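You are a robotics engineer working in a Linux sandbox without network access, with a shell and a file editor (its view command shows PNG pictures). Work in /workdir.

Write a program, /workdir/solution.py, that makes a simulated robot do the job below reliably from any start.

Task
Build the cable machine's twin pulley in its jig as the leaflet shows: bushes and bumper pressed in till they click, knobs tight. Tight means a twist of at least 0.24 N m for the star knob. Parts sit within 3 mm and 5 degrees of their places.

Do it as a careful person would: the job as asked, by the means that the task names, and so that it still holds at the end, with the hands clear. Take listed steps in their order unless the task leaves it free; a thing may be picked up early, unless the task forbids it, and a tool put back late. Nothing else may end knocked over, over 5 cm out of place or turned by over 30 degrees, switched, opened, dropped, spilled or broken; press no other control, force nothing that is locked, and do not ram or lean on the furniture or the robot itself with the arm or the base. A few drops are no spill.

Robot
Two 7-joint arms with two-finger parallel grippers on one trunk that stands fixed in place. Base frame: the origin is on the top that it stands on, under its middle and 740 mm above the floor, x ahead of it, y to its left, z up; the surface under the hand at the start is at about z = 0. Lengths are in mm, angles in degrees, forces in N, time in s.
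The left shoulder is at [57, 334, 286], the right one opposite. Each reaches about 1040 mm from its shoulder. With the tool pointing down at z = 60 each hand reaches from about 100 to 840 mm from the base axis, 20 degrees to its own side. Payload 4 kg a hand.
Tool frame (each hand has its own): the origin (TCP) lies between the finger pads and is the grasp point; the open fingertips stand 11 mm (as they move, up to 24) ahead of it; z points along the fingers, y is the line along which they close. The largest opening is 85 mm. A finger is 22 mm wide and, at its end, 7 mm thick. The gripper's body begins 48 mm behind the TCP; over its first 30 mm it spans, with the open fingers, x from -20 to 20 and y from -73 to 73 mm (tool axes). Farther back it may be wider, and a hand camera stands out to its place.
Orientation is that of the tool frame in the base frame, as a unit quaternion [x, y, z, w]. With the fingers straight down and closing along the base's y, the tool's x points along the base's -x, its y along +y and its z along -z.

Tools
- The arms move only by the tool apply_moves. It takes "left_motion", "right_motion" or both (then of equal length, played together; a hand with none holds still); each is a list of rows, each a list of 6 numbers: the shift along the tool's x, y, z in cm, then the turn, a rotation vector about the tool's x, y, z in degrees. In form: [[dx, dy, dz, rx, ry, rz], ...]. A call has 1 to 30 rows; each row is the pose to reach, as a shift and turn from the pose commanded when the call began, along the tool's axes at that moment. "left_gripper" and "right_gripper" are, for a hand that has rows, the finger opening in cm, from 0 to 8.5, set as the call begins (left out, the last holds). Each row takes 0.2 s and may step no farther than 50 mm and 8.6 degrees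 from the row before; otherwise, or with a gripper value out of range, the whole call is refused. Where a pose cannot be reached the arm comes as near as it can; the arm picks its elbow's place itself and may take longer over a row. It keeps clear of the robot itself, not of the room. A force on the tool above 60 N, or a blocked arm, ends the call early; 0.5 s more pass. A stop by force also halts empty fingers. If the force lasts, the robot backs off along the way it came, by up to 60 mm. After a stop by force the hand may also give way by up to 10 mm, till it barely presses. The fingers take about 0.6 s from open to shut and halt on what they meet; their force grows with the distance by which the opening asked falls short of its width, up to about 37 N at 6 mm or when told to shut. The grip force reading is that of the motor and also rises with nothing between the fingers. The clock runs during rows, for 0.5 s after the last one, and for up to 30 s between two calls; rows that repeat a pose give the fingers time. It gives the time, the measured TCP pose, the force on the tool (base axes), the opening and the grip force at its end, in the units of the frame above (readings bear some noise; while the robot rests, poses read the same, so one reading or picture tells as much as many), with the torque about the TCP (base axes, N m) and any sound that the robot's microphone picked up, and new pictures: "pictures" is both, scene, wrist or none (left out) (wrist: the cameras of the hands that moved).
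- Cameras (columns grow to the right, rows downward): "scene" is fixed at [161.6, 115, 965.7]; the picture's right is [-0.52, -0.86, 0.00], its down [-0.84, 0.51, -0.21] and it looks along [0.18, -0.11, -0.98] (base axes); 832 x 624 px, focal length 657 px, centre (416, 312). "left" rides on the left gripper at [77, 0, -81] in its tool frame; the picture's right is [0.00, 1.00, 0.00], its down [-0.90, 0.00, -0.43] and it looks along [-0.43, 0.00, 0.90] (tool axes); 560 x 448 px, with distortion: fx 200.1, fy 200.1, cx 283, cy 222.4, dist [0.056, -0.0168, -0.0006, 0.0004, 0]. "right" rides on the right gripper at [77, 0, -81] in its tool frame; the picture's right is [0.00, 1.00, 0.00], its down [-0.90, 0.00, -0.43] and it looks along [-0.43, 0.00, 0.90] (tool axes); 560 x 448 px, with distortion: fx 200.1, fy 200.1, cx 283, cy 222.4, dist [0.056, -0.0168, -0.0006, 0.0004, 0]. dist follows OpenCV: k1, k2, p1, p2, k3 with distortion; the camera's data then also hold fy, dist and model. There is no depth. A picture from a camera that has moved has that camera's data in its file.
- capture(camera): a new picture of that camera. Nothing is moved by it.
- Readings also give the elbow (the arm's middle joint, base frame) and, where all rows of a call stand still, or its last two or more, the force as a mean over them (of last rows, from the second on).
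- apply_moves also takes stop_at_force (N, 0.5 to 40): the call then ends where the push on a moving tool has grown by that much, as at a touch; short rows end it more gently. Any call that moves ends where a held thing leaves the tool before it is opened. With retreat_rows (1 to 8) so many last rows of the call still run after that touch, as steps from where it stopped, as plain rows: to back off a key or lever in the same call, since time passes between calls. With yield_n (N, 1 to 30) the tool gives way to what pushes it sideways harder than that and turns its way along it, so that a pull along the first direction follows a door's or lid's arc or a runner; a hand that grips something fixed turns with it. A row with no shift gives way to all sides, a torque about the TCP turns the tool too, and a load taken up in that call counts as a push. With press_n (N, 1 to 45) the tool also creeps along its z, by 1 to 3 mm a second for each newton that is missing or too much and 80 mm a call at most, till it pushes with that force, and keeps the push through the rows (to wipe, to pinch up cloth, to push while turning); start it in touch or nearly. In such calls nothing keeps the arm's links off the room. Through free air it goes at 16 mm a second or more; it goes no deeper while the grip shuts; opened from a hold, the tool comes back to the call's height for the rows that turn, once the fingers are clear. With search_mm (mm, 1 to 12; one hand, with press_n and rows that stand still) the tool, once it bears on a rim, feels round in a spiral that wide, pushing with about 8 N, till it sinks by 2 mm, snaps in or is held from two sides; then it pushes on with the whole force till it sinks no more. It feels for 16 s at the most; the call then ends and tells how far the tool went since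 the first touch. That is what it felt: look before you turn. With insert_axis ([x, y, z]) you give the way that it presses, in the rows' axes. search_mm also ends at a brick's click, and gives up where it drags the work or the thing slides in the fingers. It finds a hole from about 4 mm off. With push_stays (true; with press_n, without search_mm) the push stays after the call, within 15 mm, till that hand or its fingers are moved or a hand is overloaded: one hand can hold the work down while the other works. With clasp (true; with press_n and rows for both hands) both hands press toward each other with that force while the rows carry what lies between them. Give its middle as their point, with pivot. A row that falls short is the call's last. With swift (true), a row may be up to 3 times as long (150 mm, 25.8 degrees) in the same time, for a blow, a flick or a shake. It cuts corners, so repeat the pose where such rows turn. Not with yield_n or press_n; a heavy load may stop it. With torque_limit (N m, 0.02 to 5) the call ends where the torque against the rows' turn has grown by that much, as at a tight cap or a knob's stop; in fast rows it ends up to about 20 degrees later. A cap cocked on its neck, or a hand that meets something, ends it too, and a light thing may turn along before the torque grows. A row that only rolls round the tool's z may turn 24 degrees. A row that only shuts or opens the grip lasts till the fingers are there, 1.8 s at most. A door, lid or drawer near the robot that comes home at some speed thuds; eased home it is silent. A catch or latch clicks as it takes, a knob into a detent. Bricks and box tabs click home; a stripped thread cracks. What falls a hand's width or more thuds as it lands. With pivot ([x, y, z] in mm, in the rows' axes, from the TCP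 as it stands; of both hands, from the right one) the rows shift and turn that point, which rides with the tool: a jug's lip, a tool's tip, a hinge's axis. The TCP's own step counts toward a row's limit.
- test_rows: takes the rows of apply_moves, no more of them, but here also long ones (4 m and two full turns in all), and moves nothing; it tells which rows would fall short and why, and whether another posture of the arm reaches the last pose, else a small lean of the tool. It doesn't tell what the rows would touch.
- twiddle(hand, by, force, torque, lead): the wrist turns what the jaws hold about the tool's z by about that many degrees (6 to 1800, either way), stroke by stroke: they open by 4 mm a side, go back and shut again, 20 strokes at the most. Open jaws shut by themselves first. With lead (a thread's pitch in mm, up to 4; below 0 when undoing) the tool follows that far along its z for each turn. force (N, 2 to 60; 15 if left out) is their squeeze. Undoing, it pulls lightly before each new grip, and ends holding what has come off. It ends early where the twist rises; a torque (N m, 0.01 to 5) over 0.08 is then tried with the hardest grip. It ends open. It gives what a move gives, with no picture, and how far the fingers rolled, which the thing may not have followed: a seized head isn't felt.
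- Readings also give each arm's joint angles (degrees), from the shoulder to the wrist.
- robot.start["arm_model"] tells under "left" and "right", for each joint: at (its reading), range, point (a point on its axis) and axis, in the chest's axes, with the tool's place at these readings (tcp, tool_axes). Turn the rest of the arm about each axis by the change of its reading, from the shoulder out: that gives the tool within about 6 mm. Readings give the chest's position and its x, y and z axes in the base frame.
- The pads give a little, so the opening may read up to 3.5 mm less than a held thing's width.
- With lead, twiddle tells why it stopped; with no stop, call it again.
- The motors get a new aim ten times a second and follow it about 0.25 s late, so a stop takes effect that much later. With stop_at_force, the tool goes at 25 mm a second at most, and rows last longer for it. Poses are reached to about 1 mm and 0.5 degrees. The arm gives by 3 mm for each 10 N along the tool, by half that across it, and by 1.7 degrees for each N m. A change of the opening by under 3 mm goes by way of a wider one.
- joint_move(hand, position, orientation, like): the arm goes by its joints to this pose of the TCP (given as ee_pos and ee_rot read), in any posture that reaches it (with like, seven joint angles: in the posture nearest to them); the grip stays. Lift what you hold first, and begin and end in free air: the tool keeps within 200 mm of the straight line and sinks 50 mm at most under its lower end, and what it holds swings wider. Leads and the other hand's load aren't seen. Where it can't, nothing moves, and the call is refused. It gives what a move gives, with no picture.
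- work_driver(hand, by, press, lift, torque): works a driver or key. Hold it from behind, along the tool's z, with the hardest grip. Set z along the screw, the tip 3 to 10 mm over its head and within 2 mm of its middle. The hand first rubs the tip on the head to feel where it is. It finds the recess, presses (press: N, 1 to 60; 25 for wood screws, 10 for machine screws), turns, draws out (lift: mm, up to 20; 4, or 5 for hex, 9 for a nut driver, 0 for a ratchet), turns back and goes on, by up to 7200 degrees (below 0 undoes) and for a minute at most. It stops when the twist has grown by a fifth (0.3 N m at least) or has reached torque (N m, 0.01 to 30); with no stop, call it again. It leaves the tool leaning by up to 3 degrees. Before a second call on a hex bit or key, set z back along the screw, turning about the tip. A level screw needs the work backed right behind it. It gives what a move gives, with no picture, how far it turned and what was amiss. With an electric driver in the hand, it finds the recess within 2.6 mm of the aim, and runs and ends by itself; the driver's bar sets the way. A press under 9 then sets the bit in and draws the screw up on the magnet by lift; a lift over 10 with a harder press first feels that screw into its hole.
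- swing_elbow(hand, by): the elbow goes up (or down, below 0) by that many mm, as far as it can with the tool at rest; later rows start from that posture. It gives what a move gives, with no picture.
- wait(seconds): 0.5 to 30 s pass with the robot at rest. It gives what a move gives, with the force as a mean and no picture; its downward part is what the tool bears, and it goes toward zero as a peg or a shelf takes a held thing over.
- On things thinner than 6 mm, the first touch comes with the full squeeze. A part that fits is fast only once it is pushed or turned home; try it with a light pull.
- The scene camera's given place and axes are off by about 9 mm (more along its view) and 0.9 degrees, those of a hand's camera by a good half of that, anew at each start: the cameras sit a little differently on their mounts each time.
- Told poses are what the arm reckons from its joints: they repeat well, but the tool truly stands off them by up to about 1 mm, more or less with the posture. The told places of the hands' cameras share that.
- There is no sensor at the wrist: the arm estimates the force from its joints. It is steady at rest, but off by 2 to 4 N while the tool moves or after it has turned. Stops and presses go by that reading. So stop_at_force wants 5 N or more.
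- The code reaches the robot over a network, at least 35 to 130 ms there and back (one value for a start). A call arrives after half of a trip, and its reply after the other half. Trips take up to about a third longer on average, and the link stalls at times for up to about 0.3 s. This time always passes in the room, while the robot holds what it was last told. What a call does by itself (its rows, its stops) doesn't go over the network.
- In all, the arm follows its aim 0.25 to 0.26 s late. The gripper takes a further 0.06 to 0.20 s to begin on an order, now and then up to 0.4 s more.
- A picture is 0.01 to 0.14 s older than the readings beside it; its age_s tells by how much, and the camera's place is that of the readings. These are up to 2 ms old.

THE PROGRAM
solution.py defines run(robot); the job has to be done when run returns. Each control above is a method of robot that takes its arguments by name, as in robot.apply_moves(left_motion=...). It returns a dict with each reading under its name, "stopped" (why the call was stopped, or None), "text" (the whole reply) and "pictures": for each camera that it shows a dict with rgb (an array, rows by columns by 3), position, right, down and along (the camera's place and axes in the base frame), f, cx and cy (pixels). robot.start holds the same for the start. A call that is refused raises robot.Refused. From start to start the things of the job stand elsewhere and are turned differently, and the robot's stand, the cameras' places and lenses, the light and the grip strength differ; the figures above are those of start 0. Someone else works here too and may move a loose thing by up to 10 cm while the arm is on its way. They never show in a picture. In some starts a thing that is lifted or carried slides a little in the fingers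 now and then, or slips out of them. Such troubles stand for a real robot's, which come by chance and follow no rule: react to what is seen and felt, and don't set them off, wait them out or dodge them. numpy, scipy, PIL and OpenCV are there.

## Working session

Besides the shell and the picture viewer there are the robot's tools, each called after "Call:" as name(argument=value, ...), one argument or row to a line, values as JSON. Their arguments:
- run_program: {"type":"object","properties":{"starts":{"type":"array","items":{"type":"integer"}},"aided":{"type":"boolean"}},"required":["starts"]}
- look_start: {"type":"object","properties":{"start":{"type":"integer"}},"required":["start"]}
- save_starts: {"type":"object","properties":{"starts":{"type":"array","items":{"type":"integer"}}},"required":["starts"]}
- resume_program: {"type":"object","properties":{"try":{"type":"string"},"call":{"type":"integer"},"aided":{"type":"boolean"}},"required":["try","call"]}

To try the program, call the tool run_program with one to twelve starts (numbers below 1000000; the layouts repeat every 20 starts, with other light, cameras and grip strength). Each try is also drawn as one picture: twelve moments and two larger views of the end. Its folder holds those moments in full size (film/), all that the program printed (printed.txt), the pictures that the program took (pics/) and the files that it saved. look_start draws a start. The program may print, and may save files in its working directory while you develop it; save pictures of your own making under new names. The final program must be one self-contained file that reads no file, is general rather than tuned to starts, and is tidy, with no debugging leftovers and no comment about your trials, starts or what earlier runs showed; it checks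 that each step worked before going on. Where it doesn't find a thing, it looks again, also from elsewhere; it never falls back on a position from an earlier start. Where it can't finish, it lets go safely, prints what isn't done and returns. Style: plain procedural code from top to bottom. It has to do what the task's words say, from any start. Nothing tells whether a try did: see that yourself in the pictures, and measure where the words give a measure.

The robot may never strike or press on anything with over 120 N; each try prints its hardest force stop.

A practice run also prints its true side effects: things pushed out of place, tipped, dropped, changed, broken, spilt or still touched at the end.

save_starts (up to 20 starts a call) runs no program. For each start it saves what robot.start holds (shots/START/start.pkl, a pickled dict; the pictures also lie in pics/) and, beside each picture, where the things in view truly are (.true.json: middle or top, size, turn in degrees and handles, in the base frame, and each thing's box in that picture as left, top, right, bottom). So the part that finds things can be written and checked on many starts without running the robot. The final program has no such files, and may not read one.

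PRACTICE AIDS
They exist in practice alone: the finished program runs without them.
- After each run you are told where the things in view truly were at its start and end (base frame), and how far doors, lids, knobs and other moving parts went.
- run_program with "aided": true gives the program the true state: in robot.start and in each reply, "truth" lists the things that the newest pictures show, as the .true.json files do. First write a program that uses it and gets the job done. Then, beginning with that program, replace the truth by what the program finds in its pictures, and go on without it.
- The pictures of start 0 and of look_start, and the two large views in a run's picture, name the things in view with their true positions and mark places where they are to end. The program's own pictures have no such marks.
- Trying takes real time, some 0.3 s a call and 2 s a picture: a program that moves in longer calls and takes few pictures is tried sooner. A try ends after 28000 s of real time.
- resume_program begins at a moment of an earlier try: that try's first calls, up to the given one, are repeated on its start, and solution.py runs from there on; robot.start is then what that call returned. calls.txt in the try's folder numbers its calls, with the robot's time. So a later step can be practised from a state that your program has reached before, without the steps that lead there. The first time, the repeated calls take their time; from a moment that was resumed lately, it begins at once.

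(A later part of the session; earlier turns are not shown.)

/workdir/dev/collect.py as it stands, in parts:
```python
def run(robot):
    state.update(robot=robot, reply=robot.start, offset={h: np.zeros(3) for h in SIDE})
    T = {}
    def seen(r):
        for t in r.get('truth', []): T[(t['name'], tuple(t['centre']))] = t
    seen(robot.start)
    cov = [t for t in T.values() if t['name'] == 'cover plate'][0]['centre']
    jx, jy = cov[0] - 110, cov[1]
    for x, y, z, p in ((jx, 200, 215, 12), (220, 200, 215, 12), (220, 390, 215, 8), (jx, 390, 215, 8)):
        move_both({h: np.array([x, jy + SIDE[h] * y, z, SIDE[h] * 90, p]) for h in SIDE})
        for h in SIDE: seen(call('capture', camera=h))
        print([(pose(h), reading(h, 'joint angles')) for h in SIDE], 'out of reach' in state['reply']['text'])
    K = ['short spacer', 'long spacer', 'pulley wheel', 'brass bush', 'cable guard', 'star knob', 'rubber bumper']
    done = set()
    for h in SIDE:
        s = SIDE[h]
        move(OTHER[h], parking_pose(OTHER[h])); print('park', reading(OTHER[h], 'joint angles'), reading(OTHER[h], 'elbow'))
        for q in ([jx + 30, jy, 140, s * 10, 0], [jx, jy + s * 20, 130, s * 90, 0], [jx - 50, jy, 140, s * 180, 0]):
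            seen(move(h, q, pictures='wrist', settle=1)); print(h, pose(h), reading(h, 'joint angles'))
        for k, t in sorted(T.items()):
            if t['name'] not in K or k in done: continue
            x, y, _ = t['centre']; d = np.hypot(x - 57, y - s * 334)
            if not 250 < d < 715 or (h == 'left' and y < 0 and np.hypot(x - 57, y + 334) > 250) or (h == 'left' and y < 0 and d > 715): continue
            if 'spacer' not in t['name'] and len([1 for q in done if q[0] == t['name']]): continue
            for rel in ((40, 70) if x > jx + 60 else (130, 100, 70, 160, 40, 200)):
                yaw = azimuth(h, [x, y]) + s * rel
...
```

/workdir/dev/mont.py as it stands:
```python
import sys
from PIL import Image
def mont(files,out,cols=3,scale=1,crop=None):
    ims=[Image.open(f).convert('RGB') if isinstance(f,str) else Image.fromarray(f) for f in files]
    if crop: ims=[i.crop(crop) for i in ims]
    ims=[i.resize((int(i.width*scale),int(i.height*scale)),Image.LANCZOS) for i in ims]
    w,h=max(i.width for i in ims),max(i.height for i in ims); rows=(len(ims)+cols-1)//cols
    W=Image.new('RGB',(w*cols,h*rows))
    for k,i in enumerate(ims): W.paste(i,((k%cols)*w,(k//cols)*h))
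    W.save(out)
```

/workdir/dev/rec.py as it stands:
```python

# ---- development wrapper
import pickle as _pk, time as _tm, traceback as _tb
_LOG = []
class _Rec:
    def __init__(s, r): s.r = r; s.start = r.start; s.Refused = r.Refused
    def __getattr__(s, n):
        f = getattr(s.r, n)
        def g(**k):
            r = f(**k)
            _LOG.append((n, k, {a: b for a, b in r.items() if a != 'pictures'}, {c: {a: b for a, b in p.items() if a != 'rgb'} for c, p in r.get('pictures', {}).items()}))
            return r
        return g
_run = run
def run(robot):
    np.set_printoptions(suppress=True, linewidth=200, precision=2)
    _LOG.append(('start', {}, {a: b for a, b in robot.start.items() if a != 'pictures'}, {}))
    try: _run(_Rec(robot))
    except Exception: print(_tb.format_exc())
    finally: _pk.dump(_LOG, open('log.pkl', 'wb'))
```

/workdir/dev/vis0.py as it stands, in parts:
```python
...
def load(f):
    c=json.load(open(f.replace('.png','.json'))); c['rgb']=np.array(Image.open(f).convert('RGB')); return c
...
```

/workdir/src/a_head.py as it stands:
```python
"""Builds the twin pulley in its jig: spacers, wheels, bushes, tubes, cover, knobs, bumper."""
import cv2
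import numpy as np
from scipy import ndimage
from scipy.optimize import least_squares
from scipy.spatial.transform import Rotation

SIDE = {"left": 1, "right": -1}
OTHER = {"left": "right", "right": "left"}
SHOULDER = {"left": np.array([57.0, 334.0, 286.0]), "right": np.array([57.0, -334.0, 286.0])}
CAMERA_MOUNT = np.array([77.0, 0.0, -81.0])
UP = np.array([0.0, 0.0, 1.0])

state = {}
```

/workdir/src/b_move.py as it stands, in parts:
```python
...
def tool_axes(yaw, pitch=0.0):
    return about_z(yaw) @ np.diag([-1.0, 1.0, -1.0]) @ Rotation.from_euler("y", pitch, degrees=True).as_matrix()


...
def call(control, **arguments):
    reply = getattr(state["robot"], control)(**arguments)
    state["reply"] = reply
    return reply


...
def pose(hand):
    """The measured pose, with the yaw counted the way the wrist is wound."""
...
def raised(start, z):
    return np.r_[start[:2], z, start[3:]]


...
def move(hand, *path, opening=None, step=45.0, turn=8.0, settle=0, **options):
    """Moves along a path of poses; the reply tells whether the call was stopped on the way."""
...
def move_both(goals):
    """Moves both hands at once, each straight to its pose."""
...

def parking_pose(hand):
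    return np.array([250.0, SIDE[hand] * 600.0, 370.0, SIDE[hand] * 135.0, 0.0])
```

```bash
cd /workdir; cat > dev/ik.py <<'E'
import pickle,numpy as np,sys
from scipy.spatial.transform import Rotation as Rot
from scipy.optimize import least_squares
M=pickle.load(open('/workdir/shots/0/start.pkl','rb'))['arm_model']
def fk(h,q):
    m=M[h]; R=np.eye(3); t=np.zeros(3); pts=[]
    for a,p,q0,qi in zip(m['axis'],m['point'],m['at'],q):
        pts.append(R@p+t)
        Ri=Rot.from_rotvec(np.array(a)/np.linalg.norm(a)*(qi-q0),degrees=True).as_matrix()
        t=t+R@(np.array(p)-Ri@p); R=R@Ri
    return R@m['tcp']+t+[0,0,286],R@np.array(m['tool_axes']).T,np.array(pts)+[0,0,286]
def swivel(h,q):
    P=fk(h,q)[2]; u=P[5]-P[1]; u/=np.linalg.norm(u); e=P[3]-P[1]; s=np.cross([0,0,1],u); s/=np.linalg.norm(s); v=np.cross(u,s)
    return np.degrees(np.arctan2(e@s,e@v))*(1 if h=='left' else -1)
def ik(h,p,yaw,pitch,sw,q0=(-20,20,-40,90,15,80,90)):
    R=Rot.from_euler('z',yaw,degrees=True).as_matrix()@np.diag([-1.,1,-1])@Rot.from_euler('y',pitch,degrees=True).as_matrix()
    def f(q):
        a,b,_=fk(h,q); return np.r_[a-p,5*Rot.from_matrix(b@R.T).as_rotvec(degrees=True),swivel(h,q)-sw]
    r=least_squares(f,q0); return r.x.round(0),round(r.cost,2)
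if __name__=='__main__':
    for i in (0,1,2,7,18):
        s=pickle.load(open(f'/workdir/shots/{i}/start.pkl','rb')); print([round(swivel(h,s[h+'_joint angles'])) for h in('left','right')])
    for h,s in(('left',1),('right',-1)):
        print(ik(h,[340,s*620,345],s*120,0,25),ik(h,[400,s*250,360],s*45,0,25))
E
python3 dev/ik.py
```

```text
[31, 17]
[31, 17]
[15, 16]
[19, -25]
[17, -32]
(array([-87.,  22., -59.,  84.,  19.,  85.,  88.]), np.float64(0.0)) (array([-45.,  18., -77.,  90.,  17.,  86., 102.]), np.float64(0.0))
(array([-87.,  22., -59.,  84.,  19.,  85.,  88.]), np.float64(0.0)) (array([-45.,  18., -77.,  90.,  17.,  86., 103.]), np.float64(0.0))
```

```bash
cd /workdir; python3 - <<'E'
s=open('src/b_move.py').read()
s=s.replace('''    state["reply"] = reply
''','''    if "left_ee_pos" in reply:
        state["reply"] = reply
''')
s=s[:s.index('def parking_pose')]+'''def take_posture(hand, goal, angles):
    """Goes straight up, clear of all that stands on the bench, then by the joints into a known posture."""
    if pose(hand)[2] < goal[2] - 10:
        move(hand, raised(pose(hand), goal[2]))
    try:
        call("joint_move", hand=hand, position=[float(value) for value in goal[:3]], like=angles,
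             orientation=[float(value) for value in Rotation.from_matrix(tool_axes(*goal[3:])).as_quat()])
    except state["robot"].Refused:
        move(hand, goal)


def park(hand):
    """Takes the arm out of the other's way."""
    goal = np.array([340.0, SIDE[hand] * 620.0, 365.0, SIDE[hand] * 120.0, 0.0])
    start = pose(hand)
    if np.linalg.norm(start[:3] - goal[:3]) > 20:
        if start[2] < 340:
            move(hand, [min(max(start[0], 330), 380), start[1], 365, start[3], 0])
        take_posture(hand, goal, [-87, 22, -59, 84, 19, 85, 88])

'''
open('src/b_move.py','w').write(s)
s=open('dev/collect.py').read()
s=s.replace('''    for x, y, z, p in ((jx, 200, 215, 12), (220, 200, 215, 12), (220, 390, 215, 8), (jx, 390, 215, 8)):
        move_both({h: np.array([x, jy + SIDE[h] * y, z, SIDE[h] * 90, p]) for h in SIDE})
''','''    for h in SIDE: take_posture(h, np.array([400, SIDE[h] * 250, 365, SIDE[h] * 45, 0]), [-45, 18, -77, 90, 17, 86, 102])
    for h in SIDE: seen(call('capture', camera=h))
    for x, y, z, p in ((260, 140, 220, 28), (jx + 30, 140, 215, 0), (jx + 30, 330, 215, 0), (260, 330, 220, 28)):
        move_both({h: np.array([x, jy + SIDE[h] * y, z, SIDE[h] * 35, p]) for h in SIDE})
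''').replace("move(OTHER[h], parking_pose(OTHER[h])); ","park(OTHER[h]); ")
s=s.replace("        for q in ([jx + 30","        move(h, [jx, jy + s * 140, 300, s * 35, 0])\n        for q in ([jx + 30")
s=s.replace("print(","log(")
s='''_TXT=[]
def log(*a):
    open('log.txt','a').write(' '.join(str(x) for x in a)+'\\n')
'''+s
open('dev/collect.py','w').write(s)
E
cat src/a_head.py src/b_move.py dev/collect.py dev/rec.py > solution.py
```

```text
(no output)
```

Call:
run_program(
  starts=[18],
  aided=true,
)

```text
start 18: the program ran to its end; ended at 97 s after 62 calls; force stops 0; side effects: none; picture: runs/008_start18/film.png
truly, at the start (base frame, mm): short spacer middle [271.0, 206.0, 5.0], turned 109.0 degrees; pulley wheel middle [242.0, 282.0, 10.0], turned 45.0 degrees; cable guard middle [184.0, 106.0, 20.0], turned 51.0 degrees; short spacer middle [128.0, -63.0, 5.0], turned 109.0 degrees; pulley wheel middle [183.0, -165.0, 10.0], turned 165.0 degrees; cable guard middle [355.0, -155.0, 20.0], turned -162.0 degrees; long spacer middle [182.0, -37.0, 20.0], turned 124.0 degrees; cover plate middle [386.0, 10.0, 15.0], turned -90.0 degrees; brass bush middle [341.0, 162.0, 14.0], turned -143.0 degrees; star knob middle [11.0, -87.0, 9.0], turned -144.0 degrees; brass bush middle [170.0, -313.0, 14.0], turned -88.0 degrees; star knob middle [149.0, 15.0, 9.0], turned -159.0 degrees; rubber bumper middle [312.0, -225.0, 9.0], turned 103.0 degrees; tap leaflet middle [465.0, -510.0, 133.0], turned -90.0 degrees; pulley leaflet middle [553.0, 64.0, 133.0], turned -89.0 degrees; pulley frame middle [276.0, 10.0, 38.0], turned -90.0 degrees
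truly, at the end (base frame, mm): short spacer middle [271.0, 206.0, 5.0], turned 109.0 degrees; pulley wheel middle [242.0, 282.0, 10.0], turned 45.0 degrees; cable guard middle [184.0, 106.0, 20.0], turned 51.0 degrees; short spacer middle [128.0, -63.0, 5.0], turned 109.0 degrees; pulley wheel middle [183.0, -165.0, 10.0], turned 165.0 degrees; cable guard middle [355.0, -155.0, 20.0], turned -162.0 degrees; long spacer middle [182.0, -37.0, 20.0], turned 124.0 degrees; cover plate middle [386.0, 10.0, 15.0], turned -90.0 degrees; brass bush middle [341.0, 162.0, 14.0], turned -143.0 degrees; star knob middle [11.0, -87.0, 9.0], turned -144.0 degrees; star knob middle [149.0, 15.0, 9.0], turned -159.0 degrees; rubber bumper middle [312.0, -225.0, 9.0], turned 103.0 degrees; pulley frame middle [276.0, 10.0, 38.0], turned -90.0 degrees; pulley leaflet middle [553.0, 64.0, 133.0], turned -89.0 degrees; tap lever middle [223.0, -360.0, 9.0], turned -90.0 degrees; worn valve middle [306.0, -420.0, 24.0], turned -90.0 degrees
```

```bash
cd /workdir; d=$(ls -d runs/* | tail -1); cat $d/log.txt | sed 's/array//g; s/  */ /g' | cut -c1-260; python3 -c "
import sys,glob; sys.path.insert(0,'dev')
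from mont import *
f=sorted(glob.glob('$d/pics/*t.png'))[2:14]
mont(f,'v/a.png',4,0.75)"
```

```text
[(([259.7 , 149.3 , 220.4 , 35.29, 27.96]), [-36.1, 32.8, -76.1, 115.9, 5.4, 63.4, 102.4]), (([ 259.7 , -130.3 , 219.4 , -34.96, 27.85]), [-31.5, 33.1, -74.7, 114.9, 5.4, 62.4, 99.8])] False
[(([307.2 , 149.9 , 214.4 , 35.06, 0.18]), [-19.8, 17.7, -68.2, 116.7, 19.1, 58.2, 87.2]), (([ 306.5 , -130.8 , 214.8 , -35.17, 0.03]), [-14.3, 18.5, -65.8, 115.3, 19.8, 58.3, 83.8])] False
[(([305.2 , 339.8 , 214.4 , 34.8 , -0.05]), [-85.7, 15.4, -94.7, 125.6, 18.0, 56.6, 126.0]), (([ 305.4 , -319.8 , 214.6 , -35.02, 0.03]), [-81.5, 11.8, -92.2, 125.4, 14.3, 55.9, 126.1])] False
[(([260.5 , 340.2 , 221.3 , 35.32, 27.85]), [-69.6, 33.1, -76.8, 115.9, 12.9, 77.6, 128.6]), (([ 261. , -319.5 , 220.3 , -35.09, 27.97]), [-65.9, 31.5, -75.3, 116.6, 10.6, 75.7, 127.8])] False
park [-85.1, 20.5, -57.1, 80.3, 17.2, 88.5, 89.3] [64.1, -473.1, 682.0]
left [305.6 9.5 140.3 9.76 -0.09] [-98.2, -31.4, -133.3, 108.1, -28.6, 52.6, 148.8]
left [275.4 28.5 130.5 89.92 0.16] [-83.6, -38.1, -112.4, 114.5, -42.9, 57.3, 82.7]
left [226.5 9.8 139.7 180.23 -0. ] [-70.2, -43.3, -100.7, 115.3, -48.3, 64.8, -9.2]
UNREACHABLE left ('brass bush', (170.0, -313.0, 14.0))
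left ('brass bush', (341.0, 162.0, 14.0)) 40 [-126.4, -24.6, -145.5, 124.3, -22.2, 37.2, 167.7]
left ('cable guard', (184.0, 106.0, 20.0)) 130 [-82.2, -21.6, -127.7, 135.8, -30.5, 34.7, 89.4]
left ('pulley wheel', (183.0, -165.0, 10.0)) 130 [-82.7, -45.2, -138.8, 88.5, -32.5, 59.0, 78.0]
left ('star knob', (149.0, 15.0, 9.0)) 130 [-75.8, -27.3, -134.5, 124.5, -31.1, 39.7, 87.1]
park [-86.2, 20.7, -58.6, 80.6, 17.6, 88.2, 88.8] [60.9, 474.2, 681.1]
right [305.9 8.7 140.2 -10.1 -0.12] [-85.1, -45.5, -107.8, 104.7, -47.4, 67.1, 163.3]
right [276.3 -9.5 130.6 -89.92 0. ] [-77.7, -56.2, -91.3, 111.3, -58.4, 77.6, 95.1]
right [ 225.5 10.1 139.8 -180. 0.23] [-71.0, -42.4, -104.7, 112.5, -46.9, 63.6, -13.5]
right ('long spacer', (182.0, -37.0, 20.0)) 130 [-82.4, -26.5, -134.7, 125.5, -29.8, 39.5, 85.9]
right ('rubber bumper', (312.0, -225.0, 9.0)) 130 [-117.7, -25.1, -122.6, 133.5, -35.8, 37.7, 95.0]
right ('short spacer', (128.0, -63.0, 5.0)) 130 [-74.8, -21.4, -135.9, 132.7, -27.5, 35.1, 85.2]
right ('short spacer', (271.0, 206.0, 5.0)) 130 [-94.1, -52.0, -139.9, 73.2, -33.6, 66.5, 75.0]
```

View /workdir/v/a.png

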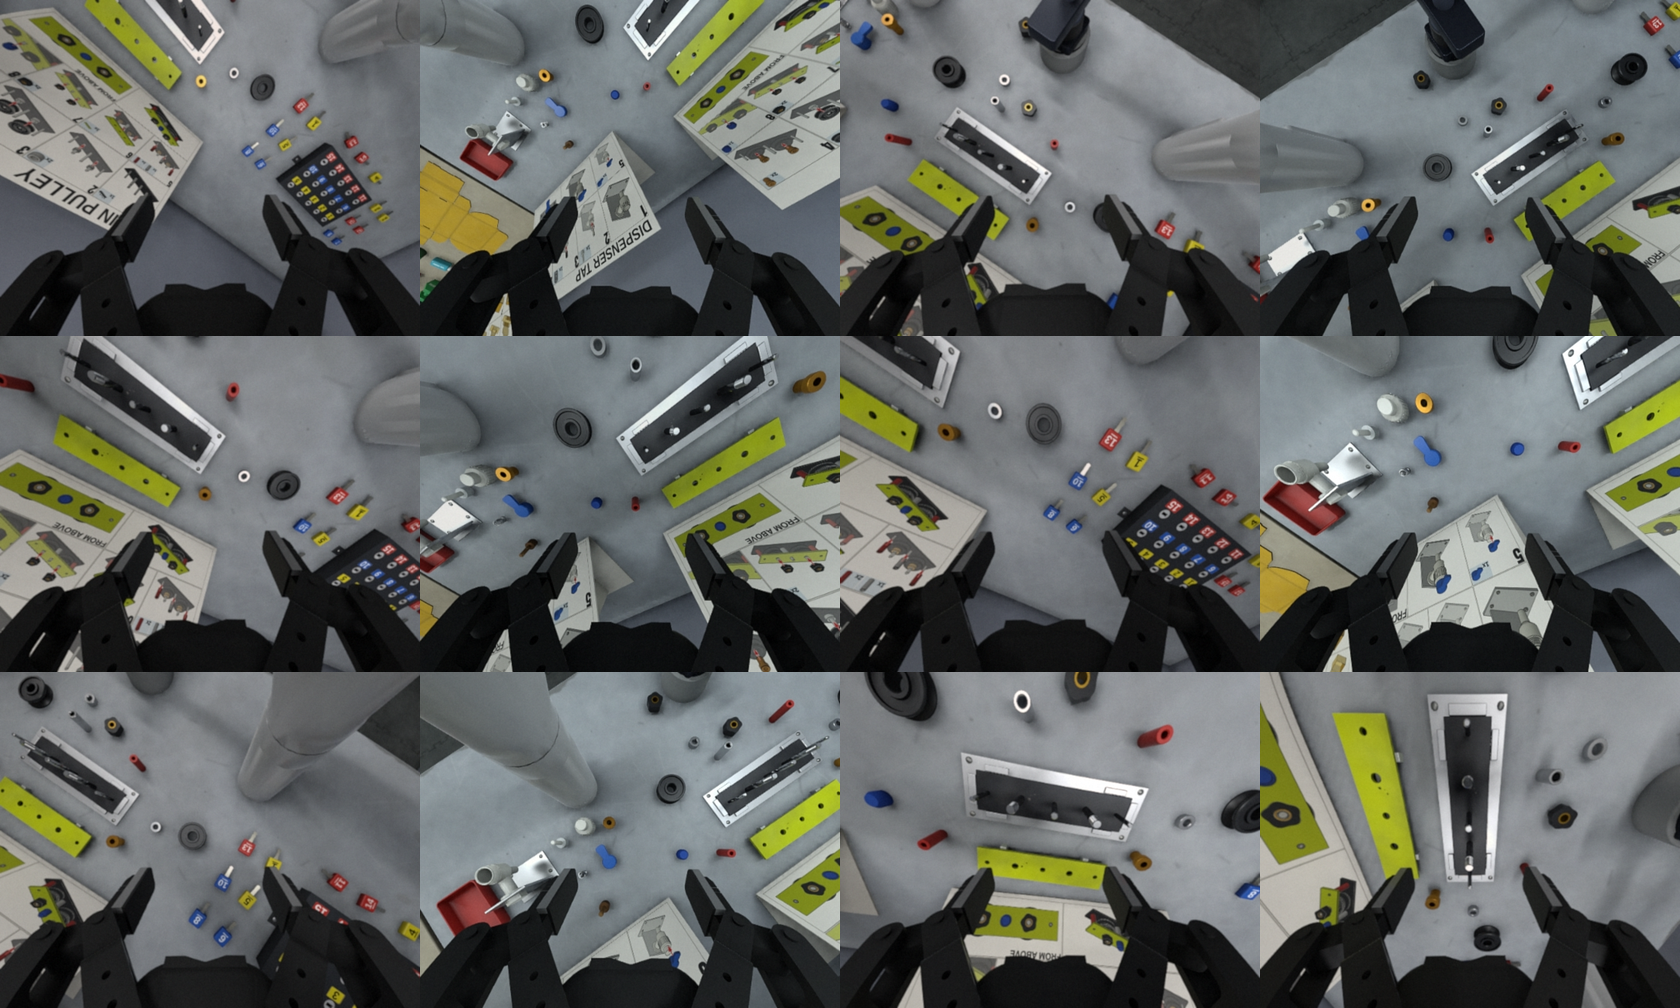

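```bash
cd /workdir; python3 -c "
import sys; sys.path.insert(0,'dev')
from ik import *
for p in ([330,60,220],[330,60,330],[376,-100,220],[276,100,220]): print(ik('left',p,90,0,25,(30,20,-40,90,15,80,30)))
"
python3 - <<'E'
s=open('/workdir/dev/collect.py').read()
s=s.replace("        move(h, [jx, jy + s * 140, 300, s * 35, 0])\n","        take_posture(h, np.array([330, s * 60, 330, s * 90, 0]), [3, 13, -60, 92, 10, 83, 33])\n")
open('/workdir/dev/collect.py','w').write(s)
E
cat src/a_head.py src/b_move.py dev/collect.py dev/rec.py > solution.py
```

```text
(array([  4.,  25., -57., 104.,  24.,  63.,  21.]), np.float64(0.0))
(array([ -2.,  20., -65.,  90.,  19.,  82.,  26.]), np.float64(0.0))
(array([ 34.,  39., -37.,  74.,  23.,  74.,  19.]), np.float64(0.0))
(array([-10.,  21., -73., 115.,  23.,  61.,  17.]), np.float64(0.0))
```

Call:
run_program(
  starts=[2,6,9,12,15,7,11],
  aided=true,
)

```text
start 2: the program ran to its end; ended at 90 s after 63 calls; force stops 0; side effects: none; picture: runs/009_start2/film.png
truly, at the start (base frame, mm): short spacer middle [311.0, 173.0, 5.0], turned 92.0 degrees; pulley wheel middle [182.0, 269.0, 10.0], turned -37.0 degrees; cable guard middle [336.0, -66.0, 20.0], turned -46.0 degrees; short spacer middle [332.0, 23.0, 5.0], turned -14.0 degrees; pulley wheel middle [226.0, -237.0, 10.0], turned 44.0 degrees; cable guard middle [180.0, -160.0, 20.0], turned 67.0 degrees; long spacer middle [368.0, -245.0, 20.0], turned 55.0 degrees; cover plate middle [386.0, -40.0, 15.0], turned -90.0 degrees; brass bush middle [258.0, 156.0, 14.0], turned -150.0 degrees; star knob middle [159.0, 144.0, 9.0], turned -52.0 degrees; brass bush middle [144.0, -280.0, 14.0], turned 162.0 degrees; star knob middle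 [136.0, -80.0, 9.0], turned -124.0 degrees; rubber bumper middle [398.0, -187.0, 9.0], turned -34.0 degrees; pulley leaflet middle [561.0, -62.0, 133.0], turned -92.0 degrees; locker eight key middle [364.0, 340.0, 6.0], turned -92.0 degrees; locker ten key middle [274.0, 340.0, 6.0], turned -85.0 degrees
truly, at the end (base frame, mm): short spacer middle [311.0, 173.0, 5.0], turned 92.0 degrees; cable guard middle [336.0, -66.0, 20.0], turned -46.0 degrees; short spacer middle [332.0, 23.0, 5.0], turned -14.0 degrees; pulley wheel middle [226.0, -237.0, 10.0], turned 44.0 degrees; cable guard middle [180.0, -160.0, 20.0], turned 67.0 degrees; long spacer middle [368.0, -245.0, 20.0], turned 55.0 degrees; cover plate middle [386.0, -40.0, 15.0], turned -90.0 degrees; brass bush middle [258.0, 156.0, 14.0], turned -150.0 degrees; star knob middle [159.0, 144.0, 9.0], turned -52.0 degrees; brass bush middle [144.0, -280.0, 14.0], turned 162.0 degrees; star knob middle [136.0, -80.0, 9.0], turned -124.0 degrees; rubber bumper middle [398.0, -187.0, 9.0], turned -34.0 degrees; pulley frame middle [276.0, -40.0, 38.0], turned -90.0 degrees; pulley leaflet middle [561.0, -62.0, 133.0], turned -92.0 degrees; tap lever middle [223.0, -410.0, 9.0], turned -90.0 degrees; tap bonnet middle [146.0, -410.0, 21.0], turned -90.0 degrees

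start 6: the program ran to its end; ended at 92 s after 57 calls; force stops 0; side effects: none; picture: runs/009_start6/film.png
truly, at the start (base frame, mm): short spacer middle [128.0, 129.0, 5.0], turned 47.0 degrees; pulley wheel middle [455.0, 86.0, 10.0], turned -122.0 degrees; cable guard middle [325.0, -118.0, 20.0], turned 132.0 degrees; short spacer middle [239.0, 13.0, 5.0], turned -151.0 degrees; pulley wheel middle [242.0, -382.0, 10.0], turned -137.0 degrees; cable guard middle [385.0, -340.0, 20.0], turned -92.0 degrees; long spacer middle [520.0, 55.0, 20.0], turned -59.0 degrees; cover plate middle [486.0, -140.0, 15.0], turned -90.0 degrees; brass bush middle [358.0, 59.0, 14.0], turned 51.0 degrees; star knob middle [302.0, 124.0, 9.0], turned -129.0 degrees; brass bush middle [320.0, -337.0, 14.0], turned -175.0 degrees; star knob middle [497.0, -315.0, 9.0], turned -51.0 degrees; rubber bumper middle [273.0, -113.0, 9.0], turned 37.0 degrees; locker eight key middle [464.0, 240.0, 6.0], turned -92.0 degrees; pulley frame middle [376.0, -140.0, 38.0], turned -90.0 degrees; locker six key middle [464.0, 304.0, 6.0], turned -100.0 degrees
truly, at the end (base frame, mm): short spacer middle [128.0, 129.0, 5.0], turned 47.0 degrees; pulley wheel middle [455.0, 86.0, 10.0], turned -122.0 degrees; cable guard middle [325.0, -118.0, 20.0], turned 132.0 degrees; short spacer middle [239.0, 13.0, 5.0], turned -151.0 degrees; pulley wheel middle [242.0, -382.0, 10.0], turned -137.0 degrees; cable guard middle [385.0, -340.0, 20.0], turned -92.0 degrees; long spacer middle [520.0, 55.0, 20.0], turned -59.0 degrees; cover plate middle [486.0, -140.0, 15.0], turned -90.0 degrees; brass bush middle [358.0, 59.0, 14.0], turned 51.0 degrees; star knob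 middle [302.0, 124.0, 9.0], turned -129.0 degrees; brass bush middle [320.0, -337.0, 14.0], turned -175.0 degrees; star knob middle [497.0, -315.0, 9.0], turned -51.0 degrees; rubber bumper middle [273.0, -113.0, 9.0], turned 37.0 degrees; pulley frame middle [376.0, -140.0, 38.0], turned -90.0 degrees; tap lever middle [323.0, -510.0, 9.0], turned -90.0 degrees; pulley leaflet middle [669.0, -116.0, 133.0], turned -94.0 degrees

start 9: the program ran to its end; ended at 92 s after 64 calls; force stops 0; side effects: none; picture: runs/009_start9/film.png
truly, at the start (base frame, mm): short spacer middle [398.0, 14.0, 5.0], turned 117.0 degrees; pulley wheel middle [323.0, 119.0, 10.0], turned 130.0 degrees; cable guard middle [191.0, -57.0, 20.0], turned -15.0 degrees; short spacer middle [103.0, -38.0, 5.0], turned -111.0 degrees; pulley wheel middle [383.0, -283.0, 10.0], turned -61.0 degrees; cable guard middle [198.0, -362.0, 20.0], turned 61.0 degrees; long spacer middle [335.0, 50.0, 20.0], turned 100.0 degrees; cover plate middle [386.0, -90.0, 15.0], turned -90.0 degrees; brass bush middle [61.0, 75.0, 14.0], turned -170.0 degrees; star knob middle [408.0, 84.0, 9.0], turned -117.0 degrees; brass bush middle [224.0, -252.0, 14.0], turned 171.0 degrees; star knob middle [109.0, -153.0, 9.0], turned -130.0 degrees; rubber bumper middle [250.0, -340.0, 9.0], turned 123.0 degrees; pulley leaflet middle [555.0, -66.0, 133.0], turned -91.0 degrees; tap leaflet middle [465.0, -610.0, 133.0], turned -90.0 degrees; locker eight key middle [364.0, 290.0, 6.0], turned -92.0 degrees
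truly, at the end (base frame, mm): short spacer middle [398.0, 14.0, 5.0], turned 117.0 degrees; pulley wheel middle [323.0, 119.0, 10.0], turned 130.0 degrees; cable guard middle [191.0, -57.0, 20.0], turned -15.0 degrees; short spacer middle [103.0, -38.0, 5.0], turned -111.0 degrees; pulley wheel middle [383.0, -283.0, 10.0], turned -61.0 degrees; cable guard middle [198.0, -362.0, 20.0], turned 61.0 degrees; long spacer middle [335.0, 50.0, 20.0], turned 100.0 degrees; cover plate middle [386.0, -90.0, 15.0], turned -90.0 degrees; brass bush middle [61.0, 75.0, 14.0], turned -170.0 degrees; star knob middle [408.0, 84.0, 9.0], turned -117.0 degrees; brass bush middle [224.0, -252.0, 14.0], turned 171.0 degrees; star knob middle [109.0, -153.0, 9.0], turned -130.0 degrees; rubber bumper middle [250.0, -340.0, 9.0], turned 123.0 degrees; pulley frame middle [276.0, -90.0, 38.0], turned -90.0 degrees; pulley leaflet middle [555.0, -66.0, 133.0], turned -91.0 degrees; tap lever middle [223.0, -460.0, 9.0], turned -90.0 degrees

start 12: the program ran to its end; ended at 91 s after 63 calls; force stops 0; side effects: none; picture: runs/009_start12/film.png
truly, at the start (base frame, mm): short spacer middle [460.0, 143.0, 5.0], turned 93.0 degrees; pulley wheel middle [322.0, 143.0, 10.0], turned -59.0 degrees; cable guard middle [237.0, 221.0, 20.0], turned -61.0 degrees; short spacer middle [229.0, -199.0, 5.0], turned 14.0 degrees; pulley wheel middle [127.0, -3.0, 10.0], turned -145.0 degrees; cable guard middle [75.0, -237.0, 20.0], turned -157.0 degrees; long spacer middle [379.0, -18.0, 20.0], turned 52.0 degrees; cover plate middle [436.0, -90.0, 15.0], turned -90.0 degrees; brass bush middle [95.0, 74.0, 14.0], turned 106.0 degrees; star knob middle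 [221.0, -20.0, 9.0], turned 25.0 degrees; brass bush middle [157.0, -160.0, 14.0], turned -156.0 degrees; star knob middle [476.0, -338.0, 9.0], turned 145.0 degrees; rubber bumper middle [239.0, 173.0, 9.0], turned -51.0 degrees; locker eight key middle [414.0, 290.0, 6.0], turned -92.0 degrees; locker ten key middle [324.0, 290.0, 6.0], turned -85.0 degrees; pulley leaflet middle [627.0, -59.0, 133.0], turned -89.0 degrees
truly, at the end (base frame, mm): short spacer middle [460.0, 143.0, 5.0], turned 93.0 degrees; pulley wheel middle [322.0, 143.0, 10.0], turned -59.0 degrees; cable guard middle [237.0, 221.0, 20.0], turned -61.0 degrees; short spacer middle [229.0, -199.0, 5.0], turned 14.0 degrees; pulley wheel middle [127.0, -3.0, 10.0], turned -145.0 degrees; cable guard middle [75.0, -237.0, 20.0], turned -157.0 degrees; long spacer middle [379.0, -18.0, 20.0], turned 52.0 degrees; cover plate middle [436.0, -90.0, 15.0], turned -90.0 degrees; brass bush middle [95.0, 74.0, 14.0], turned 106.0 degrees; star knob middle [221.0, -20.0, 9.0], turned 25.0 degrees; brass bush middle [157.0, -160.0, 14.0], turned -156.0 degrees; star knob middle [476.0, -338.0, 9.0], turned 145.0 degrees; rubber bumper middle [239.0, 173.0, 9.0], turned -51.0 degrees; pulley frame middle [326.0, -90.0, 38.0], turned -90.0 degrees; tap lever middle [273.0, -460.0, 9.0], turned -90.0 degrees; pulley leaflet middle [627.0, -59.0, 133.0], turned -89.0 degrees

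start 15: the program ran to its end; ended at 90 s after 64 calls; force stops 0; side effects: none; picture: runs/009_start15/film.png
truly, at the start (base frame, mm): short spacer middle [332.0, 167.0, 5.0], turned -5.0 degrees; pulley wheel middle [200.0, 241.0, 10.0], turned 149.0 degrees; cable guard middle [396.0, 250.0, 20.0], turned 17.0 degrees; short spacer middle [177.0, -5.0, 5.0], turned 51.0 degrees; pulley wheel middle [201.0, -262.0, 10.0], turned -52.0 degrees; cable guard middle [132.0, -254.0, 20.0], turned -52.0 degrees; long spacer middle [62.0, 73.0, 20.0], turned -129.0 degrees; cover plate middle [386.0, -40.0, 15.0], turned -90.0 degrees; brass bush middle [273.0, 161.0, 14.0], turned -176.0 degrees; star knob middle [150.0, 140.0, 9.0], turned -144.0 degrees; brass bush middle [128.0, 20.0, 14.0], turned -120.0 degrees; star knob middle [312.0, -273.0, 9.0], turned -76.0 degrees; rubber bumper middle [317.0, -402.0, 9.0], turned -48.0 degrees; pulley leaflet middle [531.0, -96.0, 133.0], turned -89.0 degrees; tap leaflet middle [465.0, -560.0, 133.0], turned -90.0 degrees; locker eight key middle [364.0, 340.0, 6.0], turned -92.0 degrees
truly, at the end (base frame, mm): short spacer middle [332.0, 167.0, 5.0], turned -5.0 degrees; pulley wheel middle [200.0, 241.0, 10.0], turned 149.0 degrees; cable guard middle [396.0, 250.0, 20.0], turned 17.0 degrees; short spacer middle [177.0, -5.0, 5.0], turned 51.0 degrees; pulley wheel middle [201.0, -262.0, 10.0], turned -52.0 degrees; cable guard middle [132.0, -254.0, 20.0], turned -52.0 degrees; long spacer middle [62.0, 73.0, 20.0], turned -129.0 degrees; cover plate middle [386.0, -40.0, 15.0], turned -90.0 degrees; brass bush middle [273.0, 161.0, 14.0], turned -176.0 degrees; star knob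 middle [150.0, 140.0, 9.0], turned -144.0 degrees; brass bush middle [128.0, 20.0, 14.0], turned -120.0 degrees; star knob middle [312.0, -273.0, 9.0], turned -76.0 degrees; rubber bumper middle [317.0, -402.0, 9.0], turned -48.0 degrees; pulley frame middle [276.0, -40.0, 38.0], turned -90.0 degrees; pulley leaflet middle [531.0, -96.0, 133.0], turned -89.0 degrees; tap lever middle [223.0, -410.0, 9.0], turned -90.0 degrees

start 7: the program ran to its end; ended at 107 s after 57 calls; force stops 0; side effects: none; picture: runs/009_start7/film.png
truly, at the start (base frame, mm): short spacer middle [249.0, 161.0, 5.0], turned 140.0 degrees; pulley wheel middle [425.0, 131.0, 10.0], turned 130.0 degrees; cable guard middle [89.0, -10.0, 20.0], turned -56.0 degrees; short spacer middle [433.0, -126.0, 5.0], turned 99.0 degrees; pulley wheel middle [146.0, -417.0, 10.0], turned 118.0 degrees; cable guard middle [406.0, -341.0, 20.0], turned 118.0 degrees; long spacer middle [426.0, -181.0, 20.0], turned 101.0 degrees; cover plate middle [486.0, -140.0, 15.0], turned -90.0 degrees; brass bush middle [331.0, 88.0, 14.0], turned 87.0 degrees; star knob middle [463.0, 44.0, 9.0], turned -56.0 degrees; brass bush middle [252.0, -322.0, 14.0], turned -88.0 degrees; star knob middle [427.0, -417.0, 9.0], turned 44.0 degrees; rubber bumper middle [305.0, -308.0, 9.0], turned 83.0 degrees; pulley leaflet middle [660.0, -124.0, 133.0], turned -95.0 degrees; locker eight key middle [464.0, 240.0, 6.0], turned -92.0 degrees; worn valve middle [406.0, -570.0, 24.0], turned -90.0 degrees
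truly, at the end (base frame, mm): short spacer middle [249.0, 161.0, 5.0], turned 140.0 degrees; pulley wheel middle [425.0, 131.0, 10.0], turned 130.0 degrees; cable guard middle [89.0, -10.0, 20.0], turned -56.0 degrees; short spacer middle [433.0, -126.0, 5.0], turned 99.0 degrees; pulley wheel middle [146.0, -417.0, 10.0], turned 118.0 degrees; cable guard middle [406.0, -341.0, 20.0], turned 118.0 degrees; long spacer middle [426.0, -181.0, 20.0], turned 101.0 degrees; cover plate middle [486.0, -140.0, 15.0], turned -90.0 degrees; brass bush middle [331.0, 88.0, 14.0], turned 87.0 degrees; star knob middle [463.0, 44.0, 9.0], turned -56.0 degrees; brass bush middle [252.0, -322.0, 14.0], turned -88.0 degrees; star knob middle [427.0, -417.0, 9.0], turned 44.0 degrees; rubber bumper middle [305.0, -308.0, 9.0], turned 83.0 degrees; pulley frame middle [376.0, -140.0, 38.0], turned -90.0 degrees; pulley leaflet middle [660.0, -124.0, 133.0], turned -95.0 degrees; tap lever middle [323.0, -510.0, 9.0], turned -90.0 degrees

start 11: the program ran to its end; ended at 99 s after 59 calls; force stops 0; side effects: none; picture: runs/009_start11/film.png
truly, at the start (base frame, mm): short spacer middle [544.0, 79.0, 5.0], turned -20.0 degrees; pulley wheel middle [153.0, 238.0, 10.0], turned 23.0 degrees; cable guard middle [254.0, 29.0, 20.0], turned -166.0 degrees; short spacer middle [317.0, -255.0, 5.0], turned 44.0 degrees; pulley wheel middle [157.0, -10.0, 10.0], turned 19.0 degrees; cable guard middle [455.0, -214.0, 20.0], turned -40.0 degrees; long spacer middle [333.0, -153.0, 20.0], turned -114.0 degrees; cover plate middle [486.0, 60.0, 15.0], turned -90.0 degrees; brass bush middle [511.0, 297.0, 14.0], turned -72.0 degrees; star knob middle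 [270.0, 247.0, 9.0], turned -80.0 degrees; brass bush middle [270.0, -195.0, 14.0], turned 53.0 degrees; star knob middle [276.0, -71.0, 9.0], turned -123.0 degrees; rubber bumper middle [292.0, 73.0, 9.0], turned 136.0 degrees; worn valve middle [406.0, -370.0, 24.0], turned -90.0 degrees; tap leaflet middle [565.0, -460.0, 133.0], turned -90.0 degrees; tap lever middle [323.0, -310.0, 9.0], turned -90.0 degrees
truly, at the end (base frame, mm): short spacer middle [544.0, 79.0, 5.0], turned -20.0 degrees; pulley wheel middle [153.0, 238.0, 10.0], turned 23.0 degrees; cable guard middle [254.0, 29.0, 20.0], turned -166.0 degrees; short spacer middle [317.0, -255.0, 5.0], turned 44.0 degrees; pulley wheel middle [157.0, -10.0, 10.0], turned 19.0 degrees; long spacer middle [333.0, -153.0, 20.0], turned -114.0 degrees; cover plate middle [486.0, 60.0, 15.0], turned -90.0 degrees; brass bush middle [511.0, 297.0, 14.0], turned -72.0 degrees; star knob middle [270.0, 247.0, 9.0], turned -80.0 degrees; brass bush middle [270.0, -195.0, 14.0], turned 53.0 degrees; star knob middle [276.0, -71.0, 9.0], turned -123.0 degrees; rubber bumper middle [292.0, 73.0, 9.0], turned 136.0 degrees; pulley frame middle [376.0, 60.0, 38.0], turned -90.0 degrees; pulley leaflet middle [681.0, 44.0, 133.0], turned -90.0 degrees; tap lever middle [323.0, -310.0, 9.0], turned -90.0 degrees; tap bonnet middle [246.0, -310.0, 21.0], turned -90.0 degrees
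```

```bash
cd /workdir; grep UNREACH runs/009*/log.txt;  cat runs/009_start9/log.txt | tail -16| sed 's/array//g; s/  */ /g' | cut -c1-200
```

```text
runs/009_start12/log.txt:UNREACHABLE left ('cable guard', (75.0, -237.0, 20.0))
runs/009_start15/log.txt:UNREACHABLE left ('cable guard', (132.0, -254.0, 20.0))
runs/009_start2/log.txt:UNREACHABLE left ('brass bush', (144.0, -280.0, 14.0))
runs/009_start9/log.txt:UNREACHABLE left ('cable guard', (198.0, -362.0, 20.0))
left [307.2 -90.4 139.8 9.98 -0.33] [26.7, 48.2, -59.1, 91.4, 44.6, 66.4, 73.8]
left [275.6 -70.4 130.2 90.32 -0.08] [36.1, 37.7, -39.6, 98.7, 28.6, 54.3, 2.7]
left [226.8 -89.7 141.1 180.11 0.11] [57.1, 31.0, -16.2, 99.6, 10.7, 50.7, -78.0]
left ('brass bush', (61.0, 75.0, 14.0)) 100 [41.8, 28.9, -63.3, 135.5, 42.8, 39.4, 31.7]
UNREACHABLE left ('cable guard', (198.0, -362.0, 20.0))
left ('long spacer', (335.0, 50.0, 20.0)) 130 [15.8, 35.5, -42.9, 112.1, 33.5, 45.9, 17.8]
left ('pulley wheel', (323.0, 119.0, 10.0)) 130 [7.4, 29.2, -42.1, 122.4, 31.3, 39.4, 18.2]
left ('rubber bumper', (250.0, -340.0, 9.0)) 130 [65.4, 70.1, -41.4, 30.8, 38.5, 85.8, 38.7]
left ('short spacer', (398.0, 14.0, 5.0)) 40 [7.9, 50.6, -61.1, 98.6, 49.9, 62.4, 97.1]
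left ('star knob', (109.0, -153.0, 9.0)) 130 [56.5, 46.1, -46.7, 93.8, 38.0, 57.6, 18.5]
park [-84.8, 19.8, -55.7, 80.6, 16.2, 88.0, 90.3] [64.0, 467.9, 683.1]
right [304.8 -90. 139.9 -9.52 0.13] [-1.4, 34.7, -65.3, 118.5, 40.3, 52.8, 84.1]
right [ 277.1 -110. 130.2 -90.32 -0.24] [11.8, 22.3, -42.6, 125.0, 23.2, 40.8, 19.5]
right [ 226. -90.6 140. -179.89 0.11] [37.3, 14.5, -21.1, 127.9, 8.4, 38.7, -64.3]
right ('cable guard', (191.0, -57.0, 20.0)) 130 [29.4, 26.8, -45.7, 128.2, 32.5, 36.8, 15.5]
right ('short spacer', (103.0, -38.0, 5.0)) 130 [44.0, 27.4, -49.3, 129.0, 34.5, 37.7, 12.7]
```

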